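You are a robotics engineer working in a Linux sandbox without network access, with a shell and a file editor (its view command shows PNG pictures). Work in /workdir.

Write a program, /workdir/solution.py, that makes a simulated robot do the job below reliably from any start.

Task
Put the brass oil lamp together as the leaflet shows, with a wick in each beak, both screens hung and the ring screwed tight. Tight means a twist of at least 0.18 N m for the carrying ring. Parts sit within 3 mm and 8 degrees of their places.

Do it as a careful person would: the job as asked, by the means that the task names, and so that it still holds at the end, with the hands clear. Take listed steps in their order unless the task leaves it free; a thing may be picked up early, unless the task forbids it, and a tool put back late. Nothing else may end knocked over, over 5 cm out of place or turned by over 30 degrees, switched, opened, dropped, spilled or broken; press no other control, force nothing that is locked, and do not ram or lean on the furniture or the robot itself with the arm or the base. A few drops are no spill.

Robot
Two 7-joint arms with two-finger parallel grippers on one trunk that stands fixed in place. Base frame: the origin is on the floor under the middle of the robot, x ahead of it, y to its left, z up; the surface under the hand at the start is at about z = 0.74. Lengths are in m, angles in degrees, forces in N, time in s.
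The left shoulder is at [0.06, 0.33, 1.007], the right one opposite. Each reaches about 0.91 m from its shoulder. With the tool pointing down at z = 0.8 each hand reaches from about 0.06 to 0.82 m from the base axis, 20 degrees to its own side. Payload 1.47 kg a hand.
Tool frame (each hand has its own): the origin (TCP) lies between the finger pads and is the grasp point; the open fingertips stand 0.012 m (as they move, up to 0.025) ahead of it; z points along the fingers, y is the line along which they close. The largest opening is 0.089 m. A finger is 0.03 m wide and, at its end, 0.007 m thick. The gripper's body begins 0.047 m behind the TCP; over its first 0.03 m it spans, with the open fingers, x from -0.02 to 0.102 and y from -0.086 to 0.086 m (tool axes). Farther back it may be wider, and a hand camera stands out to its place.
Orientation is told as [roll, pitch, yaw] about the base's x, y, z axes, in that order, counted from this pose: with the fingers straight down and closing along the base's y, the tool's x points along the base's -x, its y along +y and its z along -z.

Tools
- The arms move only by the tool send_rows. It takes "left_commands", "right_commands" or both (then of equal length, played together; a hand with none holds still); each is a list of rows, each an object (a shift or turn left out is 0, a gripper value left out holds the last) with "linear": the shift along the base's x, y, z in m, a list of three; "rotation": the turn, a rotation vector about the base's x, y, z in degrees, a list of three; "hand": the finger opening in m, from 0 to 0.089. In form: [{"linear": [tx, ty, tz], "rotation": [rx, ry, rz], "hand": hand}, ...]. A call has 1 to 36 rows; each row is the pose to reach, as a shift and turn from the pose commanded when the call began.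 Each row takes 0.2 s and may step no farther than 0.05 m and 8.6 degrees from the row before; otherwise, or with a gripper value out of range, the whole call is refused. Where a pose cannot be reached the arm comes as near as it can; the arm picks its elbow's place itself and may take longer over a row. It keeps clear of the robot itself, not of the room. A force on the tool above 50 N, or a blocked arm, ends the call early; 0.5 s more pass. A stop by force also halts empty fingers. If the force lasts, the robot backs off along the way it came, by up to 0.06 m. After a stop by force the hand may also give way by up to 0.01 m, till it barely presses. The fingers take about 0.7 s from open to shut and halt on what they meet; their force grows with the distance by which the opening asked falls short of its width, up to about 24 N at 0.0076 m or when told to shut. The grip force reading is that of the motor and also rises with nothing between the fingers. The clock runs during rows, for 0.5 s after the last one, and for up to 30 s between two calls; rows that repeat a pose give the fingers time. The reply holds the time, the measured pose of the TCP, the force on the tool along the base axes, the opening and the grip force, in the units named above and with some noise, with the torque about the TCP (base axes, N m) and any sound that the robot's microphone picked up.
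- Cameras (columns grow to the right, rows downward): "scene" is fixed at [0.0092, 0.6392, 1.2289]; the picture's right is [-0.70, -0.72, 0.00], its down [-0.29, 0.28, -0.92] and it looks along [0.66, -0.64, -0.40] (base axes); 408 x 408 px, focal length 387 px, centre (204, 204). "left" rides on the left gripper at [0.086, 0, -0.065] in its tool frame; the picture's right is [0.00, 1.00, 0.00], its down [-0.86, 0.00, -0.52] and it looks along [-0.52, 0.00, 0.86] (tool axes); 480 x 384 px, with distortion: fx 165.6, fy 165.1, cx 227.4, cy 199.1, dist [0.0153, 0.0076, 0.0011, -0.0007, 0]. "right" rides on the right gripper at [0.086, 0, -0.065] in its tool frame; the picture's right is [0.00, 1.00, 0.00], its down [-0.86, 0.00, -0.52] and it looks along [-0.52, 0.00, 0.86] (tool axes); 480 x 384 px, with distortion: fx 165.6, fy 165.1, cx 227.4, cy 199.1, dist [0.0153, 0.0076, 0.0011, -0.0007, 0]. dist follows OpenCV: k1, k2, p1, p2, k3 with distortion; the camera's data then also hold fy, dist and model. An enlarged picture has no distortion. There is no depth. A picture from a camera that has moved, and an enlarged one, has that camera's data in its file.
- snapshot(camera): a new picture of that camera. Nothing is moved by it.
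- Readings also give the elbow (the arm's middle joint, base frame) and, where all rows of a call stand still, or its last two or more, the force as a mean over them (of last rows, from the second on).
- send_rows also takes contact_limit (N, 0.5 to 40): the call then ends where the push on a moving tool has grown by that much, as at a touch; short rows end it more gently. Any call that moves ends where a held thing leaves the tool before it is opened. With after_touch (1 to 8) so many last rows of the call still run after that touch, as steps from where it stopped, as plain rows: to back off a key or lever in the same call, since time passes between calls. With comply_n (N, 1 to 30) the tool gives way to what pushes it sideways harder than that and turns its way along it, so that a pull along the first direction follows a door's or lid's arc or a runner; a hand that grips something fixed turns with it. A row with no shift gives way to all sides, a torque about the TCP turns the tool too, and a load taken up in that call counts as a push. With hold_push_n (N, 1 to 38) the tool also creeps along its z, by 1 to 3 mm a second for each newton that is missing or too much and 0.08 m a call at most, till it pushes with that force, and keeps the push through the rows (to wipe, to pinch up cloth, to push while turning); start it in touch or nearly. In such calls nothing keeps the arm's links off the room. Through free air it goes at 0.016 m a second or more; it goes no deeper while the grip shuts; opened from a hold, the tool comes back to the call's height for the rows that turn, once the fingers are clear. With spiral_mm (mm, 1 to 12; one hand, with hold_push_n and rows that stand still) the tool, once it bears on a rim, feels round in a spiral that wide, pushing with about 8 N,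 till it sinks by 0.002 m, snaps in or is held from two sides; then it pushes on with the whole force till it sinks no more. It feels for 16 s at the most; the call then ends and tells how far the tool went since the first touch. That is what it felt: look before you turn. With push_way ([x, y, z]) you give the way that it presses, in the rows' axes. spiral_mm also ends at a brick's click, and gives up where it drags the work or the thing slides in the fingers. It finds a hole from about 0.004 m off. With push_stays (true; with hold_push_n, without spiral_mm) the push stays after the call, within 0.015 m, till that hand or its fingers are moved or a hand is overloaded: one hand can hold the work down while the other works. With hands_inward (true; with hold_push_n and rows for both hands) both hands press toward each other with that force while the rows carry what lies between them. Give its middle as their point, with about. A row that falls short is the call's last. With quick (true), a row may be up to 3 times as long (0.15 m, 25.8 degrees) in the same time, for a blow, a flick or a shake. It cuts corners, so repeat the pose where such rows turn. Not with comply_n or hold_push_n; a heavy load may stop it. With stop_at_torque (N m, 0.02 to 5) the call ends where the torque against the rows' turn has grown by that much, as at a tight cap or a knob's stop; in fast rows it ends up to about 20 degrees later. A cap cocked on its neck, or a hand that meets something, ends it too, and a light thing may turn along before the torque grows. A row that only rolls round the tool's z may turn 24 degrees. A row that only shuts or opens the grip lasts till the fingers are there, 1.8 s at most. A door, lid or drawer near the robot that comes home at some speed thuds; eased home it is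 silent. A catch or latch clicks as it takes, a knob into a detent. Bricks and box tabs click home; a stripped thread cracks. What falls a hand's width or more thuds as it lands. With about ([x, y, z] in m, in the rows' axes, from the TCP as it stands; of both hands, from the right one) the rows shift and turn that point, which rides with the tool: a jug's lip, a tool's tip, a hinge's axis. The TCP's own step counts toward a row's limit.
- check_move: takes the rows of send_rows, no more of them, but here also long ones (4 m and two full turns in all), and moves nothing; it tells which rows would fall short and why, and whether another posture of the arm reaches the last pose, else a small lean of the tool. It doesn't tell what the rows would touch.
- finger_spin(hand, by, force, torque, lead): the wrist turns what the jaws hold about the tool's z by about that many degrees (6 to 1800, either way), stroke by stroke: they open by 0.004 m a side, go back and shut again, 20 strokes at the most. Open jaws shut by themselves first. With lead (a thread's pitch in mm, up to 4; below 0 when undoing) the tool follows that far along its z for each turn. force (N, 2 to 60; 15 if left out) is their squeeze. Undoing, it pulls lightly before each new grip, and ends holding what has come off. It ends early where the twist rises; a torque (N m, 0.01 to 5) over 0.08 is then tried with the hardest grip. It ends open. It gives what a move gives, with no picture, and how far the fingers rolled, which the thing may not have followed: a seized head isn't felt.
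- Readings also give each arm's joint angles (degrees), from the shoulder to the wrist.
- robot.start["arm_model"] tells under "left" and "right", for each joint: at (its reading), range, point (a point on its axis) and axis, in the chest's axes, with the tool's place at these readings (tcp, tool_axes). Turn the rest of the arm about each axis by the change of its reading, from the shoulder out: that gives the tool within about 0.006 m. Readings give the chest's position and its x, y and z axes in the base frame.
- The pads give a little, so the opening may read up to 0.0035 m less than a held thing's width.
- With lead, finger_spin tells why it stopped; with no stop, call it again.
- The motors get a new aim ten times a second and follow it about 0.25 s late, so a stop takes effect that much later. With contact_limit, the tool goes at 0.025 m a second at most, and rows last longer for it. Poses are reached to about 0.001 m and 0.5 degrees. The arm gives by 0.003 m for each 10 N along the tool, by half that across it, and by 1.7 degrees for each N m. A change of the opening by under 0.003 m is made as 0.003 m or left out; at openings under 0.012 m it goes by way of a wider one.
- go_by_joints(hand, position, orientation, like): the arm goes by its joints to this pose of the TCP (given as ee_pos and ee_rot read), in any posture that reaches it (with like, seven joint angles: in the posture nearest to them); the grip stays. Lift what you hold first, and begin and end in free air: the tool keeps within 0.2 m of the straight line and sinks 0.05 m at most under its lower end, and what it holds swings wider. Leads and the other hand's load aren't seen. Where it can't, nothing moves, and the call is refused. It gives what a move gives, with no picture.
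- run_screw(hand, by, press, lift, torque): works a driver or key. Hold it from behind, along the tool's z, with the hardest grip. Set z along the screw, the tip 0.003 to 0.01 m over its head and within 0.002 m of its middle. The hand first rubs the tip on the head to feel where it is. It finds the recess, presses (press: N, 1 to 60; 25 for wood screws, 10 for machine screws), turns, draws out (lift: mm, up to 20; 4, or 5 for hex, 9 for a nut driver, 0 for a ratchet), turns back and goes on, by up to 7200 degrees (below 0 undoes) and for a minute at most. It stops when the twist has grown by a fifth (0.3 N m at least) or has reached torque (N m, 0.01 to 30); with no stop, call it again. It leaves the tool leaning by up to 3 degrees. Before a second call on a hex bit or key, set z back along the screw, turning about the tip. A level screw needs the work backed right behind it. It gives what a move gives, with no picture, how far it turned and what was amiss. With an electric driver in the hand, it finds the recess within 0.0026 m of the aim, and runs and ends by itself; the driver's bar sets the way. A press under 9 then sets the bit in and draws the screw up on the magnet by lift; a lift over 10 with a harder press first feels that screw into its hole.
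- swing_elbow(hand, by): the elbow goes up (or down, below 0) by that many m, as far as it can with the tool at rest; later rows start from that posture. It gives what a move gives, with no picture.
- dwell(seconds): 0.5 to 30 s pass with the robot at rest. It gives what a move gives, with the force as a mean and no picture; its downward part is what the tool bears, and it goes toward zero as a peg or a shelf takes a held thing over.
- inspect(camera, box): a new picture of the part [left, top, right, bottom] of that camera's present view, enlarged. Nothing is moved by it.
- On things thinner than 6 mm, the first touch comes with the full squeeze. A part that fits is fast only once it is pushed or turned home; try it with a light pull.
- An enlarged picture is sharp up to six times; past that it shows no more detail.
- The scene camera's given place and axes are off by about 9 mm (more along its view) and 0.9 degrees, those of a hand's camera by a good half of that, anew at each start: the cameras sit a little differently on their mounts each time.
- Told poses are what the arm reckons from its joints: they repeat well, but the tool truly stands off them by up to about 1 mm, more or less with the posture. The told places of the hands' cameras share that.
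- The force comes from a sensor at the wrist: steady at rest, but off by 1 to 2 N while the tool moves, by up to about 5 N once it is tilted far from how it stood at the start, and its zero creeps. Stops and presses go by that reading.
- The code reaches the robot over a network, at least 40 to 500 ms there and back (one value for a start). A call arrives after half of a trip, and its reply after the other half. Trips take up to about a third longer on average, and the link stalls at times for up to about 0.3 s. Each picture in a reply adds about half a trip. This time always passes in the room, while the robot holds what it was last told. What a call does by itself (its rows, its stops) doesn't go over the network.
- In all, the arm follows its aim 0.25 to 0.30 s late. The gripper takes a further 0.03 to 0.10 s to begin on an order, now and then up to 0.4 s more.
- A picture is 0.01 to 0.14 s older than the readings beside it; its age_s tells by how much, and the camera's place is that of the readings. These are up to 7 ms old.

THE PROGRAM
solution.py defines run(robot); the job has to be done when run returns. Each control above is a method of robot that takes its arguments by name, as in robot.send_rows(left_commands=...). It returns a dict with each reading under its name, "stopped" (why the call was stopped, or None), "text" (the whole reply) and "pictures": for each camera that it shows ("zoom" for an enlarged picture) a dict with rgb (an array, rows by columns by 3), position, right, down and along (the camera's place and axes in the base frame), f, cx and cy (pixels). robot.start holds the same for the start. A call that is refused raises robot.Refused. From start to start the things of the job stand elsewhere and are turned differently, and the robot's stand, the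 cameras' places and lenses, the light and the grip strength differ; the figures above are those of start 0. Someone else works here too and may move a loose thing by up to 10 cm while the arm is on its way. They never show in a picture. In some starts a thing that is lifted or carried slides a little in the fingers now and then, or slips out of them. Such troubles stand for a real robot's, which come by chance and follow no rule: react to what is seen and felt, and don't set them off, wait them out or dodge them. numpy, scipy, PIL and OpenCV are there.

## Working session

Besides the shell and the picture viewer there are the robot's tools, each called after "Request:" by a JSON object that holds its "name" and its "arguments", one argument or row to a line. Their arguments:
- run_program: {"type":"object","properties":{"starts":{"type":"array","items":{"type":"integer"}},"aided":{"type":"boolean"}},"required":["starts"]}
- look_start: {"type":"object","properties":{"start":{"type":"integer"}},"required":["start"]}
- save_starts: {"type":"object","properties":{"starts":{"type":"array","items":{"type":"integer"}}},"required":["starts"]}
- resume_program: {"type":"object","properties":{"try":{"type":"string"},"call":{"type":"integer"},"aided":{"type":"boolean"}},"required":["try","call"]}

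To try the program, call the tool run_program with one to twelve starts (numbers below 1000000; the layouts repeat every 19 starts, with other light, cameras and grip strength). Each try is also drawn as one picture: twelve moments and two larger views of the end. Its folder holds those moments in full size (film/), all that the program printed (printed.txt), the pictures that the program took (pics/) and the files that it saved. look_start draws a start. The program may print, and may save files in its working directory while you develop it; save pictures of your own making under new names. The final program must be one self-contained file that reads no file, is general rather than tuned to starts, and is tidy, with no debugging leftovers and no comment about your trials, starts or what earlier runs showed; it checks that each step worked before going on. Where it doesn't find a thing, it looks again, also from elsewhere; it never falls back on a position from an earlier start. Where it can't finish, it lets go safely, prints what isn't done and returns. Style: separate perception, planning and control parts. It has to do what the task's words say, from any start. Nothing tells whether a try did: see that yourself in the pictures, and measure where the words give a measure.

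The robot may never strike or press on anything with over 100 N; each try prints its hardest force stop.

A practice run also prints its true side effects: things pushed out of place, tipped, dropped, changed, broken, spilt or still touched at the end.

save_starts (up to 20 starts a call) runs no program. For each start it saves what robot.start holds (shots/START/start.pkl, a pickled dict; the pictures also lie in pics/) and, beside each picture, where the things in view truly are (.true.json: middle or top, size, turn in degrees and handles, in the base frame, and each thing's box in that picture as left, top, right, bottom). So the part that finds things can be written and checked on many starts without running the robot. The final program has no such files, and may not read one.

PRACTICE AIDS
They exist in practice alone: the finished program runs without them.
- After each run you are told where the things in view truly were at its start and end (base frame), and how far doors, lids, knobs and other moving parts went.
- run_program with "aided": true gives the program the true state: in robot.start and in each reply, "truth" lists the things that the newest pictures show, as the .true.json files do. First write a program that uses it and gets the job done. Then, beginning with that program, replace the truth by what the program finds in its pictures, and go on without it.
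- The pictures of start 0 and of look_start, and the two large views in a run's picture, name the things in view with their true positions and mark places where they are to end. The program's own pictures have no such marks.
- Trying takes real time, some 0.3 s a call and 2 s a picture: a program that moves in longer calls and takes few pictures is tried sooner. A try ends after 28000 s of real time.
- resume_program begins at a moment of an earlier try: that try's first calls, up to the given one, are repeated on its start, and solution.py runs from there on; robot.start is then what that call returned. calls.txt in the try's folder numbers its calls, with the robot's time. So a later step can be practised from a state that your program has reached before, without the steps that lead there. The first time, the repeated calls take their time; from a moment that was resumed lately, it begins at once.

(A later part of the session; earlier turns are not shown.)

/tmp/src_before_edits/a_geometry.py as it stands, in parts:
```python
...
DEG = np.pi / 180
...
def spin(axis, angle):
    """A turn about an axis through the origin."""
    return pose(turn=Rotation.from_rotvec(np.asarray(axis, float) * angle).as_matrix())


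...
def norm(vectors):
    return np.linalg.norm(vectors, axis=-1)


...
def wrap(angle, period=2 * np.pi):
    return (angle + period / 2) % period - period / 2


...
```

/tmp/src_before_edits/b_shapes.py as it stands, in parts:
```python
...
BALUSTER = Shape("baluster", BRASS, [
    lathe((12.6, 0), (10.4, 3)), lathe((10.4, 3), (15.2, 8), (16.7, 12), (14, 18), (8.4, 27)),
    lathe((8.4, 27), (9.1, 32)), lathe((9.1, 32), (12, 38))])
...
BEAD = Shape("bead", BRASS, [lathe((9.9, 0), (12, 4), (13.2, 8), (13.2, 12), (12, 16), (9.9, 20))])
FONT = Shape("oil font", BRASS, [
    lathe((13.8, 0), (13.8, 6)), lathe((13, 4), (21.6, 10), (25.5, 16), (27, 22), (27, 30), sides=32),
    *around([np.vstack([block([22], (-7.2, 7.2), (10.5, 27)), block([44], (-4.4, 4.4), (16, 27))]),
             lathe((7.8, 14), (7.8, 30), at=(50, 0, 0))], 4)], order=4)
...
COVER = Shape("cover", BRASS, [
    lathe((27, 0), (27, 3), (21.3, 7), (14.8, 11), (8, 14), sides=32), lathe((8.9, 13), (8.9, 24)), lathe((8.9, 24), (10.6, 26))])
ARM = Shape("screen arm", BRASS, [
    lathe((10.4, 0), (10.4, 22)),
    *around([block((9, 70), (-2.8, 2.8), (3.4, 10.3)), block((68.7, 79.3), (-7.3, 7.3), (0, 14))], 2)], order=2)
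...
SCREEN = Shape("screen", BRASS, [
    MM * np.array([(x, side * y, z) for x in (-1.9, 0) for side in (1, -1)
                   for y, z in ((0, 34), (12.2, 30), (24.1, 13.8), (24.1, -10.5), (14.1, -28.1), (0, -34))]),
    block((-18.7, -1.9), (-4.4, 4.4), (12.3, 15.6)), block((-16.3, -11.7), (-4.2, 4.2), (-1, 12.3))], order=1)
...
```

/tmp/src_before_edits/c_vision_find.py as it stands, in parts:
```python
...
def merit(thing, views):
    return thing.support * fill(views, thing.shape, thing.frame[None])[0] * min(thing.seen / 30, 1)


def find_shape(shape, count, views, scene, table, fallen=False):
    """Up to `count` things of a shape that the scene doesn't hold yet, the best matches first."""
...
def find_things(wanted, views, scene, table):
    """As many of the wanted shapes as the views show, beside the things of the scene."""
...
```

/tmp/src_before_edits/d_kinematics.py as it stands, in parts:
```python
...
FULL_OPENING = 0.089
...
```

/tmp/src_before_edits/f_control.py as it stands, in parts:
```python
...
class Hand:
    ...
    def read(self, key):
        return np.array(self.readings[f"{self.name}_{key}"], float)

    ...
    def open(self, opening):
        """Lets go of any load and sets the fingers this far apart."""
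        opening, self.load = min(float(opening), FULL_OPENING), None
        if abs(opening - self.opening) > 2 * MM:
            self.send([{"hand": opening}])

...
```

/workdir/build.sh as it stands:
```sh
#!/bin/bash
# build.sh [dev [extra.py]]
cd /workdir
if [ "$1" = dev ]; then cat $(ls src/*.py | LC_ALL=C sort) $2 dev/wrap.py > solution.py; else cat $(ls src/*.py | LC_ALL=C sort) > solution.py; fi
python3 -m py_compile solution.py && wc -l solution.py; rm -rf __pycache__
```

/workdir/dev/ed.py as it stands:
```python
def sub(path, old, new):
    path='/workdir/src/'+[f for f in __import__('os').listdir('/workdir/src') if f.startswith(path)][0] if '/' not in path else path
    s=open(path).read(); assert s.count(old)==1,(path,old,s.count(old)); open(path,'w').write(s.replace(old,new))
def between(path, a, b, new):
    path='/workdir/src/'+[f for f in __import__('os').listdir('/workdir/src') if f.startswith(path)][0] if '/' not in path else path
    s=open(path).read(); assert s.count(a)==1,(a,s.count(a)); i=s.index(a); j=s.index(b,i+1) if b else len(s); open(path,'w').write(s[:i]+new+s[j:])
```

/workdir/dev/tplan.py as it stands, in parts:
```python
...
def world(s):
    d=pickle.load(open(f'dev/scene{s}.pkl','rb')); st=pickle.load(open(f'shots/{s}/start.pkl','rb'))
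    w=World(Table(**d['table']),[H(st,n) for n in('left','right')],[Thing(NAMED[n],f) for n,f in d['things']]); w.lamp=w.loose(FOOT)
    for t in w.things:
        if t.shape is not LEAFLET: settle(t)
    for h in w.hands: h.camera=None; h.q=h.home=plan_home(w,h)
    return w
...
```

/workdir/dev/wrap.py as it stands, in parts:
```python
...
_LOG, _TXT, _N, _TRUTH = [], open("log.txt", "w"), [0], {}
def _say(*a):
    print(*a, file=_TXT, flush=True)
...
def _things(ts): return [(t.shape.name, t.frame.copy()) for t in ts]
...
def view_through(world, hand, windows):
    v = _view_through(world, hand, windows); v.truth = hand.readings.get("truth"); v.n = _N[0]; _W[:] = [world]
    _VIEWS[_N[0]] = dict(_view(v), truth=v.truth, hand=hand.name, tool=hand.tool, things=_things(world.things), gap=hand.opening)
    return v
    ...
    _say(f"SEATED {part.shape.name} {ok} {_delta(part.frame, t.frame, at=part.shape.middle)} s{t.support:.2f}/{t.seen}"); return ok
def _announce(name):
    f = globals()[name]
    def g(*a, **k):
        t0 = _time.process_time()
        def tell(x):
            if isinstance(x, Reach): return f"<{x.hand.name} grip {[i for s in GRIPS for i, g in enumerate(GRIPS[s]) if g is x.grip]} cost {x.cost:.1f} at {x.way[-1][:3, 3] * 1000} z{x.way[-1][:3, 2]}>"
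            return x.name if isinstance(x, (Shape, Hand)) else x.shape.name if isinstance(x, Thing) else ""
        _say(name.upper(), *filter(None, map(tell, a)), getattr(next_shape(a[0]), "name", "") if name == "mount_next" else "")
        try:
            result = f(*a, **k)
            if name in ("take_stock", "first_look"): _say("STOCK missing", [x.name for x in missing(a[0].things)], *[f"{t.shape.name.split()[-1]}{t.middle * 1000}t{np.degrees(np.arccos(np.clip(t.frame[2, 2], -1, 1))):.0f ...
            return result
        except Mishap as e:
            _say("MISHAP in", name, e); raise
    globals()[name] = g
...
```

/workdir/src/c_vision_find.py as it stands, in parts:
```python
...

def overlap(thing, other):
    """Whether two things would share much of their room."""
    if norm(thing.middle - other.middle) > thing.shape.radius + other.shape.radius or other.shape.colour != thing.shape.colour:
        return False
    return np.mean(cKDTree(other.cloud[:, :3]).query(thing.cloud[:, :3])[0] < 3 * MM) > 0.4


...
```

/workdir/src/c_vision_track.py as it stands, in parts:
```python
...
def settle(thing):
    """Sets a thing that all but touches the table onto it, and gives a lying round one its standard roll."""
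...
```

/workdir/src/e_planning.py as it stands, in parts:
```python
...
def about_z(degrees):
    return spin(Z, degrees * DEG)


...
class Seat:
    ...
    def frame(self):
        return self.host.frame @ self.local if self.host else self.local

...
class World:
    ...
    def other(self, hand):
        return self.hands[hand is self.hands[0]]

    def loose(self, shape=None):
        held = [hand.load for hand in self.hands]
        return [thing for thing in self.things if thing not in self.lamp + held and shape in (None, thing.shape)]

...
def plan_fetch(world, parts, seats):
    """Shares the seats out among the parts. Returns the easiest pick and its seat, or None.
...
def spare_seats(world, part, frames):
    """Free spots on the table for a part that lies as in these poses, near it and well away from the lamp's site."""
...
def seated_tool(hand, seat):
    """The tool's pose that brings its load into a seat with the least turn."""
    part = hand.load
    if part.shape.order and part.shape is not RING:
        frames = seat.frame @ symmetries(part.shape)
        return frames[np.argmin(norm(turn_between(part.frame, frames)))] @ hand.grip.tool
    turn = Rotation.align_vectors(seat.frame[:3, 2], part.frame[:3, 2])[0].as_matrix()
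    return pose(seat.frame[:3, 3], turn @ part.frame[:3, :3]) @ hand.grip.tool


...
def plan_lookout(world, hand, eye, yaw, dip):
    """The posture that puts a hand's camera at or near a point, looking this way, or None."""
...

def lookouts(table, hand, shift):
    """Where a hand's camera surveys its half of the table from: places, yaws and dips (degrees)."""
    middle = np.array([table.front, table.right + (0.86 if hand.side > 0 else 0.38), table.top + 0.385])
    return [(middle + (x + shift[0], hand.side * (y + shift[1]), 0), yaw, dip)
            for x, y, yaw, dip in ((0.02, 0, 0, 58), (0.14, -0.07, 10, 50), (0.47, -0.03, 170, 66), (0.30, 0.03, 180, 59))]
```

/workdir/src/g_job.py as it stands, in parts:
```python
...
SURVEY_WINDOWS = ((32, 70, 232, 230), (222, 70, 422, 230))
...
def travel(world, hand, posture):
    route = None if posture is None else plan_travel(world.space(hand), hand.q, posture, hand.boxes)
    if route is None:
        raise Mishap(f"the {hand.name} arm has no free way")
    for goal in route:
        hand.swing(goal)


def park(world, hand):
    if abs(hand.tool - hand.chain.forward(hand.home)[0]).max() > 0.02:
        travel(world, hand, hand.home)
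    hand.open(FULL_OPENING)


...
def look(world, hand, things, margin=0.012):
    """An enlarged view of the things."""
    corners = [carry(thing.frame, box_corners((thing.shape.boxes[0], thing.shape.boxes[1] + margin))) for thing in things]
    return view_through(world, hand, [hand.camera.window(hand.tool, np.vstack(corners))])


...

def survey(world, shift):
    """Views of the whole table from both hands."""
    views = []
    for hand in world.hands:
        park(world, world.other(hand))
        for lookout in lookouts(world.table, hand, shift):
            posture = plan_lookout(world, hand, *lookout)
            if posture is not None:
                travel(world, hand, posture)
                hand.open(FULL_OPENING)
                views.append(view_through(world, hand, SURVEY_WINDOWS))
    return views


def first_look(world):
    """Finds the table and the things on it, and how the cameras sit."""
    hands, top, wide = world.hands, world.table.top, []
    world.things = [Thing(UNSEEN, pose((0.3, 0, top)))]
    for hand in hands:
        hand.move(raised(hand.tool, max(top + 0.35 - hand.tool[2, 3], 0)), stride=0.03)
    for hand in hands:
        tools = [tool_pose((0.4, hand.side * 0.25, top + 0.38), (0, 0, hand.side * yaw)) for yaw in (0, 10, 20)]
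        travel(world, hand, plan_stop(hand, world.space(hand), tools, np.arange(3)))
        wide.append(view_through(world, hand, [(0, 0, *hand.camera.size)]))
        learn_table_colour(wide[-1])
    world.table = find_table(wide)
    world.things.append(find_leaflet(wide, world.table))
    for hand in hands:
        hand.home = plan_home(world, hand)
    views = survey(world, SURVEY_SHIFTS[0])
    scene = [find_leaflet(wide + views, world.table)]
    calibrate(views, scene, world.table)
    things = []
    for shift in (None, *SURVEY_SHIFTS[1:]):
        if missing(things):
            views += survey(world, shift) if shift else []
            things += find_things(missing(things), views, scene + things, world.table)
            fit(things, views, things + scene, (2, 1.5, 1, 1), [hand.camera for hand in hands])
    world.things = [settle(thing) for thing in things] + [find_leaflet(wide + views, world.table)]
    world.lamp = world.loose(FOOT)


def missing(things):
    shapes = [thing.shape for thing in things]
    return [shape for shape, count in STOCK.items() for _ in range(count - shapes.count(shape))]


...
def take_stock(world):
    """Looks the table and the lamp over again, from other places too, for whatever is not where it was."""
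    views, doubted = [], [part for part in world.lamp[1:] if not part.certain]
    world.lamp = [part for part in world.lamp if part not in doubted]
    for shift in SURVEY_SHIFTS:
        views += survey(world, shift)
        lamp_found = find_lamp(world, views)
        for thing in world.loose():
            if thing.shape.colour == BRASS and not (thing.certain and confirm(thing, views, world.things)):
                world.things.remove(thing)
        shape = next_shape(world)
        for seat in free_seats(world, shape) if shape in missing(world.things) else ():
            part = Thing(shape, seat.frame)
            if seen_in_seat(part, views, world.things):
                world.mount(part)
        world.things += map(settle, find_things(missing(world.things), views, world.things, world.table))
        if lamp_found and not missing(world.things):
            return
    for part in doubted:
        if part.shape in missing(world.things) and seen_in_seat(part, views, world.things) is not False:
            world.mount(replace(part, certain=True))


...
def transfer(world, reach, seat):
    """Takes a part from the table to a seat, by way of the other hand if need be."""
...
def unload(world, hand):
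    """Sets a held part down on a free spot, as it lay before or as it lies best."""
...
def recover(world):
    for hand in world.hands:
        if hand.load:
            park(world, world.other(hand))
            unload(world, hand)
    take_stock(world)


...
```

```bash
cd /workdir && python3 - <<'EOF'
exec(open('/workdir/dev/ed.py').read())
between('g_', 'def survey(world, shift):', 'def first_look', '''def visit(world, hand, lookouts):
    """Takes a hand's camera to each of the lookouts that it can reach, and pauses there."""
    park(world, world.other(hand))
    for lookout in lookouts:
        posture = plan_lookout(world, hand, *lookout)
        if posture is not None:
            travel(world, hand, posture)
            hand.open(FULL_OPENING)
            yield


def survey(world, shift):
    """Views of the whole table from both hands."""
    return [view_through(world, hand, SURVEY_WINDOWS)
            for hand in world.hands for _ in visit(world, hand, far_lookouts(world.table, hand, shift))]


def examine(world, part):
    """Looks at a loose part from near by and from several sides, to learn how it lies."""
    views = []
    for hand in sorted(world.hands, key=lambda hand: norm(hand.chain.shoulder - part.middle)):
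        if len(views) < 2:
            views += [look(world, hand, [part], 0.02) for _ in visit(world, hand, near_lookouts(part, hand))]
    if found := find_rest(part.shape, views, [thing for thing in world.things if thing is not part], world.table):
        part.frame = settle(found).frame


''')
sub('g_', '''        world.things += map(settle, find_things(missing(world.things), views, world.things, world.table))
''', '''        turned_up = find_things(missing(world.things), views, world.things, world.table)
        world.things += map(settle, turned_up)
        for part in turned_up:
            examine(world, part)
''')
sub('g_', '''            park(world, world.other(hand))
            unload(world, hand)
    take_stock''', '''            part = hand.load
            park(world, world.other(hand))
            unload(world, hand)
            part.certain = False
    take_stock''')
sub('e_', 'def lookouts(table, hand, shift):', 'def far_lookouts(table, hand, shift):')
s=open('src/e_planning.py').read()
s+='''

def near_lookouts(thing, hand):
    """Where a hand's camera sees a thing from, close and from all sides: places, yaws and dips (degrees)."""
    return [(thing.middle - 0.25 * (about_z(hand.side * yaw) @ spin(Y, dip * DEG))[:3, 0], yaw, dip)
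            for yaw, dip in ((-55, 48), (0, 75), (55, 48), (170, 58))]
'''
open('src/e_planning.py','w').write(s)
sub('c_vision_f', 'def overlap(thing, other):', '''def find_rest(shape, views, scene, table):
    """The thing of this shape that near views show, or None. Its usual ways of lying have a slight lead."""
    rivals = [(merit(thing, views) - 0.05 * fallen, thing)
              for fallen in (False, True) for thing in find_shape(shape, 1, views, scene, table, fallen)]
    return max(rivals, key=lambda rival: rival[0], default=(0, None))[1]


def overlap(thing, other):''')
sub('/workdir/dev/wrap.py', 'def _announce(name):', '''_find_rest = find_rest
def find_rest(shape, views, scene, table):
    f = _find_rest(shape, views, scene, table)
    tr = [t for t in (views[-1].truth or []) if f and "centre" in t and t["name"][-4:] == shape.name[-4:] and norm(np.array(t["centre"]) - f.middle) < .03] if views else []
    _say(f"REST#{len(_LOG)} {shape.name} n{len(views)}", f and f"{f.middle * 1000} t{np.degrees(np.arccos(np.clip(f.frame[2, 2], -1, 1))):.0f} m{merit(f, views):.2f}", [(t["centre"], t["tilt"]) for t in tr])
    _LOG.append(dict(kind="rest", views=[v.n for v in views], scene=_things(scene), shape=shape.name, after=f and f.frame)); return f
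def _announce(name):''')
EOF
cat > dev/exp_fall.py <<'EOF'


# experiment: lay parts down in fallen poses first, forget them, then do the job
_make_room = make_room
_FALLS = [[(BALUSTER,100,0),(BEAD,108,0),(COVER,124,0),(ARM,90,90)], [(BALUSTER,72,0),(BEAD,72,0),(FONT,180,0),(ARM,180,0),(SCREEN,90,0)]]
_DONE = []
def make_room(world):
    _make_room(world)
    if _DONE: return
    _DONE.append(1)
    moved = []
    for shape, tilt, turn in _FALLS[_CASE]:
        part = world.loose(shape)[0]
        plan = plan_fetch(world, [part], spare_seats(world, part, [spin(Y, tilt * DEG) @ spin(Z, turn * DEG)]))
        _say("EXP", shape.name, tilt, bool(plan))
        if plan:
            try:
                transfer(world, *plan)
            except Mishap as e:
                _say("EXP MISHAP", e); recover(world)
            moved.append(part)
    for part in moved: part.certain = False
    take_stock(world)
_CASE = 0
EOF
./build.sh dev dev/exp_fall.py
```

```text
2486 solution.py
```

Request:
{"name": "run_program", "arguments": {
  "starts": [15,16],
  "aided": true
}}

```text
start 15: the program ran to its end; ended at 1101 s after 563 calls; force stops 0; side effects: none; picture: runs/024_start15/film.png
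truly, at the start (base frame, m): lamp foot middle [0.347, -0.14, 0.844], turned -110.0 degrees; lamp baluster middle [0.32, 0.007, 0.759], turned 18.0 degrees; drip dish middle [0.633, 0.019, 0.75], turned 71.0 degrees; brass bead middle [0.467, -0.16, 0.75], turned -25.0 degrees; oil font middle [0.419, 0.176, 0.755], turned 1.0 degrees; wick holder middle [0.482, -0.043, 0.757], turned 112.0 degrees; wick holder middle [0.447, -0.37, 0.757], turned 155.0 degrees; wick holder middle [0.273, -0.265, 0.757], turned -16.0 degrees; wick holder middle [0.469, -0.217, 0.757], turned 18.0 degrees; domed cover middle [0.407, 0.013, 0.753], turned -7.0 degrees; screen arm middle [0.386, -0.358, 0.751], turned -85.0 degrees; lamp screen middle [0.513, -0.525, 0.746], turned 178.0 degrees; lamp screen middle [0.591, -0.117, 0.758], turned 6.0 degrees; carrying ring middle [0.589, -0.446, 0.748], turned -122.0 degrees; wick stand middle [0.322, -0.35, 0.753], turned -90.0 degrees; screen rest middle [0.537, -0.3, 0.772], turned -90.0 degrees
truly, at the end (base frame, m): lamp foot middle [0.346, -0.137, 0.844], turned -111.0 degrees; lamp baluster middle [0.346, -0.136, 0.799], turned 117.0 degrees; drip dish middle [0.346, -0.137, 0.828], turned -2.0 degrees; brass bead middle [0.346, -0.137, 0.848], turned 175.0 degrees; oil font middle [0.346, -0.137, 0.873], turned -55.0 degrees; wick holder middle [0.317, -0.096, 0.893], turned 102.0 degrees; wick holder middle [0.387, -0.108, 0.893], turned -167.0 degrees; wick holder middle [0.305, -0.165, 0.893], turned -147.0 degrees; wick holder middle [0.375, -0.178, 0.893], turned 25.0 degrees; domed cover middle [0.346, -0.137, 0.901], turned -162.0 degrees; screen arm middle [0.346, -0.136, 0.925], turned 124.0 degrees; lamp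 screen middle [0.39, -0.201, 0.916], turned -56.0 degrees; lamp screen middle [0.302, -0.072, 0.916], turned 124.0 degrees; carrying ring middle [0.346, -0.137, 0.965], turned -119.0 degrees; wick stand middle [0.322, -0.35, 0.753], turned -90.0 degrees; screen rest middle [0.537, -0.3, 0.772], turned -90.0 degrees
The lamp is put together.

start 16: the program ran to its end; ended at 1102 s after 619 calls; force stops 0; side effects: none; picture: runs/024_start16/film.png
truly, at the start (base frame, m): lamp foot middle [0.625, -0.173, 0.844], turned -7.0 degrees; lamp baluster middle [0.581, -0.041, 0.759], turned -155.0 degrees; drip dish middle [0.677, 0.111, 0.75], turned -8.0 degrees; brass bead middle [0.486, -0.067, 0.75], turned -43.0 degrees; oil font middle [0.512, 0.234, 0.755], turned -118.0 degrees; wick holder middle [0.468, -0.389, 0.757], turned -60.0 degrees; wick holder middle [0.461, -0.354, 0.757], turned 95.0 degrees; wick holder middle [0.656, -0.516, 0.757], turned 4.0 degrees; wick holder middle [0.402, -0.46, 0.757], turned 5.0 degrees; domed cover middle [0.802, 0.209, 0.753], turned 95.0 degrees; screen arm middle [0.765, -0.324, 0.751], turned -91.0 degrees; lamp screen middle [0.722, -0.272, 0.758], turned 175.0 degrees; lamp screen middle [0.711, -0.071, 0.758], turned -99.0 degrees; carrying ring middle [0.536, -0.5, 0.748], turned -177.0 degrees; wick stand middle [0.422, -0.35, 0.753], turned -90.0 degrees; screen rest middle [0.667, -0.329, 0.772], turned -96.0 degrees
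truly, at the end (base frame, m): lamp foot middle [0.422, 0.029, 0.844], turned -3.0 degrees; lamp baluster middle [0.423, 0.029, 0.799], turned -38.0 degrees; drip dish middle [0.422, 0.029, 0.828], turned 64.0 degrees; brass bead middle [0.423, 0.029, 0.848], turned 83.0 degrees; oil font middle [0.423, 0.029, 0.873], turned -136.0 degrees; wick holder middle [0.458, 0.064, 0.893], turned 30.0 degrees; wick holder middle [0.387, -0.005, 0.893], turned 143.0 degrees; wick holder middle [0.458, -0.006, 0.893], turned -14.0 degrees; wick holder middle [0.388, 0.066, 0.893], turned -133.0 degrees; domed cover middle [0.423, 0.029, 0.901], turned -57.0 degrees; screen arm middle [0.423, 0.029, 0.925], turned 134.0 degrees; lamp screen middle [0.369, 0.086, 0.916], turned 134.0 degrees; lamp screen middle [0.476, -0.027, 0.916], turned -46.0 degrees; carrying ring middle [0.422, 0.029, 0.965], turned -101.0 degrees; wick stand middle [0.422, -0.35, 0.753], turned -90.0 degrees
The lamp is put together.
```

```bash
cd /workdir; for r in 024_start15 024_start16; do echo == $r; grep -E "^(EXP|REST|MISHAP|STOCK|PASS_OVER|SLID|LAST_LOOK|END|PICK)" runs/$r/log.txt | cut -c1-170 | head -42; grep -c spiral runs/$r/log.txt; sed -n '/LAST_LOOK/,$p' runs/$r/log.txt | grep SEATED; done
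```

```text
== 024_start15
STOCK missing []
EXP baluster 100 True
PICK <right grip [1] cost 0.0 at [325.3  16.5 790.4] z[-0.3 -0.5 -0.8]> 
PASS_OVER right 
EXP bead 108 False
EXP cover 124 True
PICK <left grip [0] cost 0.0 at [406.4  13.9 780.8] z[ 0.  0. -1.]> 
PASS_OVER left 
EXP screen arm 90 True
PICK <right grip [5] cost 0.5 at [ 385.8 -366.5  772. ] z[-0.   0.4 -0.9]> 
PASS_OVER right 
REST#20 screen arm n4 [545.6 320.7 750.4] t88 m0.93 [([0.545, 0.321, 0.75], 90)]
REST#21 cover n4 [461.3  43.5 755.1] t125 m0.95 [([0.461, 0.043, 0.756], 125)]
REST#22 baluster n4 [334.2  78.8 753.9] t100 m0.79 [([0.334, 0.079, 0.754], 100)]
STOCK missing [] arm[545.6 320.7 750.8]t88 cover[461.3  43.5 756.5]t125 baluster[334.2  78.8 755.2]t100
PICK <right grip [6] cost 0.6 at [332.1  80.2 771.8] z[ 0.2 -0.1 -1. ]> 
PICK <left grip [0] cost 0.2 at [634.4  25.  778.7] z[-0.1 -0.6 -0.8]> 
PICK <left grip [0] cost 0.1 at [ 469.3 -157.6  771.2] z[-0.5 -0.3 -0.8]> 
PICK <left grip [0] cost 0.0 at [419.3 176.5 783.9] z[-0. -0. -1.]> 
PICK <left grip [0] cost 0.0 at [481.6 -42.7 779.2] z[-0.  0. -1.]> 
PICK <right grip [0] cost 0.0 at [ 446.  -370.4  779.2] z[ 0. -0. -1.]> 
PICK <left grip [0] cost 0.0 at [ 468.1 -217.1  779.2] z[-0. -0. -1.]> 
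PICK <left grip [0] cost 0.0 at [ 272.  -264.4  779.2] z[-0. -0. -1.]> 
PICK <right grip [6] cost 0.5 at [456.5  37.  778.8] z[-0.  -0.1 -1. ]> 
PASS_OVER right 
PICK <left grip [28] cost 0.5 at [592.8 325.1 773. ] z[ 0. -0. -1.]> 
PASS_OVER left 
PICK <right grip [4] cost 0.0 at [ 514.2 -525.4  769.2] z[-0.3  0.  -1. ]> 
PICK <right grip [59] cost 1.6 at [ 567.  -104.6  791.2] z[ 0.7 -0.4 -0.6]> 
PASS_OVER right 
SLID screen d[-0.2 -0.3 -0.4] r[-0.2 -2.  -0.9] sup 0.72/110
PICK <right grip [3] cost 0.0 at [ 589.6 -448.2  765.7] z[-0.  0. -1.]> 
PASS_OVER right 
SLID carrying ring d[ 0.   0.6 -0.1] r[-1.2  1.8  0.1] sup 0.71/159
LAST_LOOK 
END cpu 124 calls 563
3
SEATED wick holder None d[ 0.1 -0.  -0.2] r[-0.  -0.1 -0.1] s0.90/10
SEATED wick holder True d[-0.  -0.1 -0.5] r[ 0.  -0.   0.1] s0.98/20
SEATED wick holder True d[ 0.1 -0.  -0.7] r[ 0.1  0.1 -0. ] s0.82/14
SEATED wick holder None d[ 0.  -0.  -0.1] r[-0.   0.  -0.1] s0.99/7
SEATED screen True d[ 0.4 -0.1 -1.1] r[-0.3  1.1 -0.4] s0.98/82
SEATED screen True d[0.  0.4 0. ] r[ 0.4 -0.3  2.4] s0.94/77
== 024_start16
STOCK missing []
PICK <right grip [0] cost 0.0 at [ 624.1 -172.2  930.5] z[-0.  0. -1.]> 
EXP baluster 100 True
PICK <right grip [1] cost 0.1 at [579.6 -31.2 790.4] z[ 0.1 -0.6 -0.8]> 
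PASS_OVER right 
EXP bead 108 False
EXP cover 124 True
PICK <left grip [2] cost 0.4 at [798.9 208.3 785.4] z[ 0.3 -0.2 -0.9]> 
PASS_OVER left 
MISHAP in put_down the cover has not stayed where it was put
EXP MISHAP the cover has not stayed where it was put
REST#22 cover n4 [548.1 390.1 754.6] t125 m0.92 [([0.549, 0.391, 0.756], 126)]
STOCK missing [] cover[548.1 390.1 756.5]t125
EXP screen arm 90 True
PICK <right grip [1] cost 0.7 at [ 764.5 -323.7  768.8] z[-0. -0. -1.]> 
PASS_OVER right 
REST#38 screen arm n4 [703.3 319.3 749.4] t87 m0.79 [([0.704, 0.32, 0.75], 90)]
REST#39 baluster n4 [ 518.  -158.   754.8] t101 m0.74 [([0.518, -0.159, 0.754], 100)]
STOCK missing [] arm[703.3 319.3 750.9]t87 baluster[ 518.  -158.   755.4]t101
PICK <right grip [6] cost 0.7 at [ 516.9 -160.5  772. ] z[ 0.1  0.3 -1. ]> 
PICK <right grip [0] cost 0.2 at [676.1 104.7 778.7] z[ 0.   0.6 -0.8]> 
PICK <left grip [0] cost 0.1 at [484.5 -70.5 771.2] z[ 0.2  0.6 -0.8]> 
PICK <left grip [0] cost 0.0 at [510.6 232.9 783.9] z[-0. -0. -1.]> 
PICK <right grip [0] cost 0.0 at [ 656.3 -516.8  779.2] z[ 0. -0. -1.]> 
PICK <right grip [0] cost 0.3 at [ 401.5 -460.6  779.2] z[ 0. -0. -1.]> 
PICK <right grip [0] cost 0.6 at [ 467.6 -389.3  779.2] z[ 0.  0. -1.]> 
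PICK <right grip [0] cost 0.6 at [ 460.5 -354.1  779.2] z[-0.  0. -1.]> 
PICK <left grip [6] cost 0.5 at [539.  388.2 778.8] z[-0.1  0.  -1. ]> 
PASS_OVER left 
PICK <left grip [28] cost 0.5 at [750.5 324.5 773. ] z[ 0. -0. -1.]> 
PASS_OVER left 
PICK <right grip [9] cost 0.2 at [707.6 -90.  771.7] z[ 0.1  0.8 -0.6]> 
PICK <right grip [52] cost 1.3 at [ 718.3 -262.8  784.5] z[-0.  -0.2 -1. ]> 
PASS_OVER right 
PICK <right grip [3] cost 0.0 at [ 535.9 -502.4  765.3] z[ 0.  0. -1.]> 
PASS_OVER right 
LAST_LOOK 
END cpu 116 calls 619
2
SEATED wick holder True d[-0.1  0.  -0.2] r[-0.1  0.   0.2] s0.93/17
SEATED wick holder None d[ 0.  -0.  -0.2] r[0.  0.  0.1] s0.89/9
SEATED wick holder True d[-0.1 -0.  -0.1] r[-0.  0. -0.] s0.84/12
SEATED wick holder None d[ 0.2  0.1 -0.2] r[-0.   0.1 -0. ] s0.74/5
SEATED screen True d[ 0.1 -0.2 -0.3] r[-0.2 -0.2  1. ] s1.00/81
SEATED screen True d[ 0.2  0.4 -0.1] r[-0.1 -0.3  1.6] s0.94/68
```

```bash
cd /workdir && sed -i 's/^_CASE = 0/_CASE = 1/' dev/exp_fall.py && ./build.sh dev dev/exp_fall.py
```

```text
2486 solution.py
```

Request:
{"name": "run_program", "arguments": {
  "starts": [17,0],
  "aided": true
}}

```text
start 17: the program ran to its end; ended at 969 s after 547 calls; force stops 0; side effects: none; picture: runs/025_start17/film.png
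truly, at the start (base frame, m): lamp foot middle [0.705, -0.174, 0.844], turned -59.0 degrees; lamp baluster middle [0.415, 0.179, 0.759], turned 129.0 degrees; drip dish middle [0.633, 0.062, 0.75], turned -10.0 degrees; brass bead middle [0.502, 0.274, 0.75], turned -178.0 degrees; oil font middle [0.465, 0.057, 0.755], turned -64.0 degrees; wick holder middle [0.437, -0.35, 0.759], turned -23.0 degrees; wick holder middle [0.502, -0.491, 0.757], turned 179.0 degrees; wick holder middle [0.368, -0.108, 0.757], turned -59.0 degrees; wick holder middle [0.461, -0.146, 0.757], turned -38.0 degrees; domed cover middle [0.578, 0.212, 0.753], turned 122.0 degrees; screen arm middle [0.668, -0.598, 0.751], turned -19.0 degrees; lamp screen middle [0.723, -0.417, 0.758], turned 71.0 degrees; lamp screen middle [0.626, -0.49, 0.746], turned 31.0 degrees; carrying ring middle [0.519, -0.274, 0.748], turned 129.0 degrees; wick stand middle [0.418, -0.365, 0.753], turned -82.0 degrees; screen rest middle [0.637, -0.35, 0.772], turned -90.0 degrees
truly, at the end (base frame, m): lamp foot middle [0.482, 0.002, 0.844], turned -61.0 degrees; lamp baluster middle [0.483, 0.002, 0.799], turned 150.0 degrees; drip dish middle [0.482, 0.003, 0.828], turned 166.0 degrees; brass bead middle [0.482, 0.001, 0.848], turned 101.0 degrees; oil font middle [0.483, 0.002, 0.873], turned -55.0 degrees; wick holder middle [0.453, 0.043, 0.893], turned -105.0 degrees; wick holder middle [0.442, -0.027, 0.893], turned -130.0 degrees; wick holder middle [0.512, -0.039, 0.893], turned -40.0 degrees; wick holder middle [0.524, 0.03, 0.893], turned -33.0 degrees; domed cover middle [0.483, 0.002, 0.901], turned 89.0 degrees; screen arm middle [0.482, 0.003, 0.925], turned 125.0 degrees; lamp screen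 middle [0.438, 0.067, 0.916], turned 125.0 degrees; lamp screen middle [0.527, -0.061, 0.916], turned -55.0 degrees; carrying ring middle [0.482, 0.002, 0.965], turned -97.0 degrees; wick stand middle [0.418, -0.365, 0.753], turned -82.0 degrees
The lamp is put together.

start 0: the program ran to its end; ended at 1264 s after 641 calls; force stops 0; side effects: none; picture: runs/025_start0/film.png
truly, at the start (base frame, m): lamp foot middle [0.744, -0.048, 0.844], turned -88.0 degrees; lamp baluster middle [0.87, 0.082, 0.759], turned 124.0 degrees; drip dish middle [0.667, 0.102, 0.75], turned -98.0 degrees; brass bead middle [0.64, -0.112, 0.75], turned 13.0 degrees; oil font middle [0.484, 0.035, 0.755], turned 56.0 degrees; wick holder middle [0.618, -0.514, 0.757], turned -165.0 degrees; wick holder middle [0.728, -0.139, 0.757], turned -88.0 degrees; wick holder middle [0.444, -0.466, 0.747], turned 17.0 degrees; wick holder middle [0.761, -0.381, 0.757], turned -130.0 degrees; domed cover middle [0.618, 0.414, 0.753], turned -74.0 degrees; screen arm middle [0.661, -0.472, 0.751], turned 175.0 degrees; lamp screen middle [0.555, -0.11, 0.746], turned 170.0 degrees; lamp screen middle [0.541, -0.205, 0.746], turned 154.0 degrees; carrying ring middle [0.601, -0.318, 0.748], turned 21.0 degrees; wick stand middle [0.46, -0.34, 0.753], turned -99.0 degrees; screen rest middle [0.687, -0.3, 0.772], turned -90.0 degrees
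truly, at the end (base frame, m): lamp foot middle [0.471, 0.03, 0.844], turned -89.0 degrees; lamp baluster middle [0.471, 0.03, 0.799], turned 3.0 degrees; drip dish middle [0.471, 0.03, 0.828], turned 93.0 degrees; brass bead middle [0.471, 0.03, 0.848], turned 84.0 degrees; oil font middle [0.471, 0.031, 0.873], turned -139.0 degrees; wick holder middle [0.439, 0.068, 0.893], turned -33.0 degrees; wick holder middle [0.509, 0.063, 0.893], turned -62.0 degrees; wick holder middle [0.503, -0.007, 0.893], turned 142.0 degrees; wick holder middle [0.433, -0.002, 0.893], turned -91.0 degrees; domed cover middle [0.47, 0.03, 0.901], turned -115.0 degrees; screen arm middle [0.471, 0.03, 0.925], turned -50.0 degrees; lamp screen middle [0.521, -0.029, 0.916], turned -50.0 degrees; lamp screen middle [0.42, 0.09, 0.916], turned 130.0 degrees; carrying ring middle [0.471, 0.03, 0.965], turned -97.0 degrees; wick stand middle [0.46, -0.34, 0.753], turned -99.0 degrees
The lamp is put together.
```

```bash
cd /workdir; for r in 025_start17 025_start0; do echo == $r; grep -E "^(EXP|REST|MISHAP|STOCK|PASS_OVER|SLID|END|PICK)" runs/$r/log.txt | cut -c1-150 | head -34; grep -c spiral runs/$r/log.txt; done
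```

```text
== 025_start17
STOCK missing []
PICK <left grip [0] cost 0.0 at [465.2  56.7 783.9] z[ 0.  0. -1.]> 
PICK <right grip [2] cost 0.2 at [ 700.4 -174.9  929.6] z[ 0.4  0.  -0.9]> 
EXP baluster 72 True
PICK <left grip [0] cost 0.2 at [421.3 186.9 790.4] z[-0.3 -0.5 -0.8]> 
EXP bead 72 False
EXP oil font 180 False
EXP screen arm 180 False
EXP screen 90 False
REST#22 baluster n4 [442.9 358.2 754.1] t100 m0.75 [([0.442, 0.358, 0.754], 100)]
STOCK missing [] baluster[442.9 358.2 755.2]t100
PICK <left grip [6] cost 0.5 at [445.3 358.2 771.9] z[-0.3  0.  -1. ]> 
PICK <right grip [0] cost 0.2 at [634.3  55.5 778.7] z[-0.1  0.6 -0.8]> 
PICK <right grip [0] cost 0.1 at [498.2 274.2 771.2] z[ 0.6 -0.  -0.8]> 
PICK <left grip [0] cost 0.0 at [732.3 207.6 784. ] z[-0. -0. -1.]> 
PICK <right grip [0] cost 0.0 at [ 461.3 -146.8  779.2] z[ 0. -0. -1.]> 
PICK <left grip [0] cost 0.0 at [ 368.3 -108.4  779.2] z[ 0.  0. -1.]> 
PICK <right grip [0] cost 0.0 at [ 500.6 -493.8  779.2] z[ 0. -0. -1.]> 
REST#64 wick holder n4 [ 480.  -365.1  747.2] t97 m0.89 [([0.48, -0.364, 0.747], 97)]
STOCK missing [] holder[ 480.  -365.1  747. ]t97
PICK <right grip [6] cost 0.7 at [ 475.7 -352.8  767.1] z[-0.  0. -1.]> 
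PICK <left grip [0] cost 0.0 at [578.2 211.7 780.8] z[-0. -0. -1.]> 
PICK <right grip [0] cost 0.0 at [ 667.4 -601.6  768.8] z[-0. -0. -1.]> 
PICK <right grip [4] cost 0.2 at [ 623.3 -493.6  769.2] z[ 0.3  0.2 -1. ]> 
PICK <right grip [60] cost 1.1 at [ 714.5 -441.8  792.6] z[ 0.2  0.7 -0.7]> 
PASS_OVER right 
PICK <right grip [2] cost 0.0 at [ 517.6 -276.9  765.2] z[-0.  0. -1.]> 
PASS_OVER right 
END cpu 86 calls 547
3
== 025_start0
STOCK missing []
PICK <left grip [0] cost 0.0 at [483.5  35.4 783.9] z[-0.  0. -1.]> 
PICK <right grip [2] cost 0.2 at [739.4 -48.5 929.6] z[ 0.4  0.1 -0.9]> 
EXP baluster 72 True
PICK <left grip [0] cost 0.3 at [860.4  84.6 790.4] z[ 0.6 -0.2 -0.8]> 
EXP bead 72 False
EXP oil font 180 True
PICK <right grip [2] cost 0.4 at [504.7 240.1 782.2] z[ 0.5 -0.1 -0.9]> 
PASS_OVER right 
EXP screen arm 180 True
PICK <right grip [1] cost 0.0 at [ 661.4 -472.9  768.8] z[-0. -0. -1.]> 
PASS_OVER right 
EXP screen 90 True
PICK <left grip [8] cost 0.0 at [ 535.6 -202.4  769.4] z[ 0.2 -0.1 -1. ]> 
PASS_OVER left 
REST#28 screen arm n4 [690.  267.4 750.2] t179 m0.88 [([0.69, 0.267, 0.751], 180)]
REST#29 screen n4 [ 571.3 -212.3  749.6] t90 m1.00 [([0.572, -0.212, 0.749], 90)]
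REST#30 oil font n4 [509.8 238.4 754.4] t180 m0.90 [([0.51, 0.238, 0.755], 180)]
REST#31 baluster n4 [510.1 381.9 756.2] t72 m0.71 [([0.51, 0.381, 0.757], 74)]
STOCK missing [] arm[690.  267.4 751.2]t179 screen[ 571.3 -212.3  749.4]t90 font[509.8 238.4 755.1]t180 baluster[510.1 381.9 758. ]t72
PICK <left grip [1] cost 0.2 at [537.1 383.6 776.8] z[-0.6 -0.1 -0.8]> 
PICK <right grip [0] cost 0.2 at [667.1  97.2 778.7] z[ 0.   0.6 -0.8]> 
PICK <left grip [0] cost 0.1 at [ 635.5 -112.3  771.2] z[ 0.6  0.1 -0.8]> 
PICK <left grip [4] cost 0.5 at [509.8 238.4 763.5] z[ 0.  0. -1.]> 
PASS_OVER left 
PICK <right grip [0] cost 0.0 at [ 617.4 -514.8  779.2] z[ 0. -0. -1.]> 
PICK <right grip [0] cost 0.2 at [ 727.9 -138.9  779.2] z[ 0. -0. -1.]> 
PICK <right grip [0] cost 0.5 at [ 761.  -381.6  779.2] z[ 0.  0. -1.]> 
PICK <right grip [6] cost 0.4 at [ 441.8 -481.   766.5] z[ 0.  0. -1.]> 
PICK <left grip [0] cost 0.0 at [618.2 414.5 780.8] z[-0. -0. -1.]> 
PICK <left grip [18] cost 0.5 at [738.  267.7 775.8] z[ 0. -0. -1.]> 
PASS_OVER left 
PICK <right grip [4] cost 0.0 at [ 557.2 -110.3  769.2] z[-0.3  0.  -1. ]> 
PICK <right grip [50] cost 0.8 at [ 570.3 -212.4  773.4] z[-0.3  0.  -0.9]> 
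3
```

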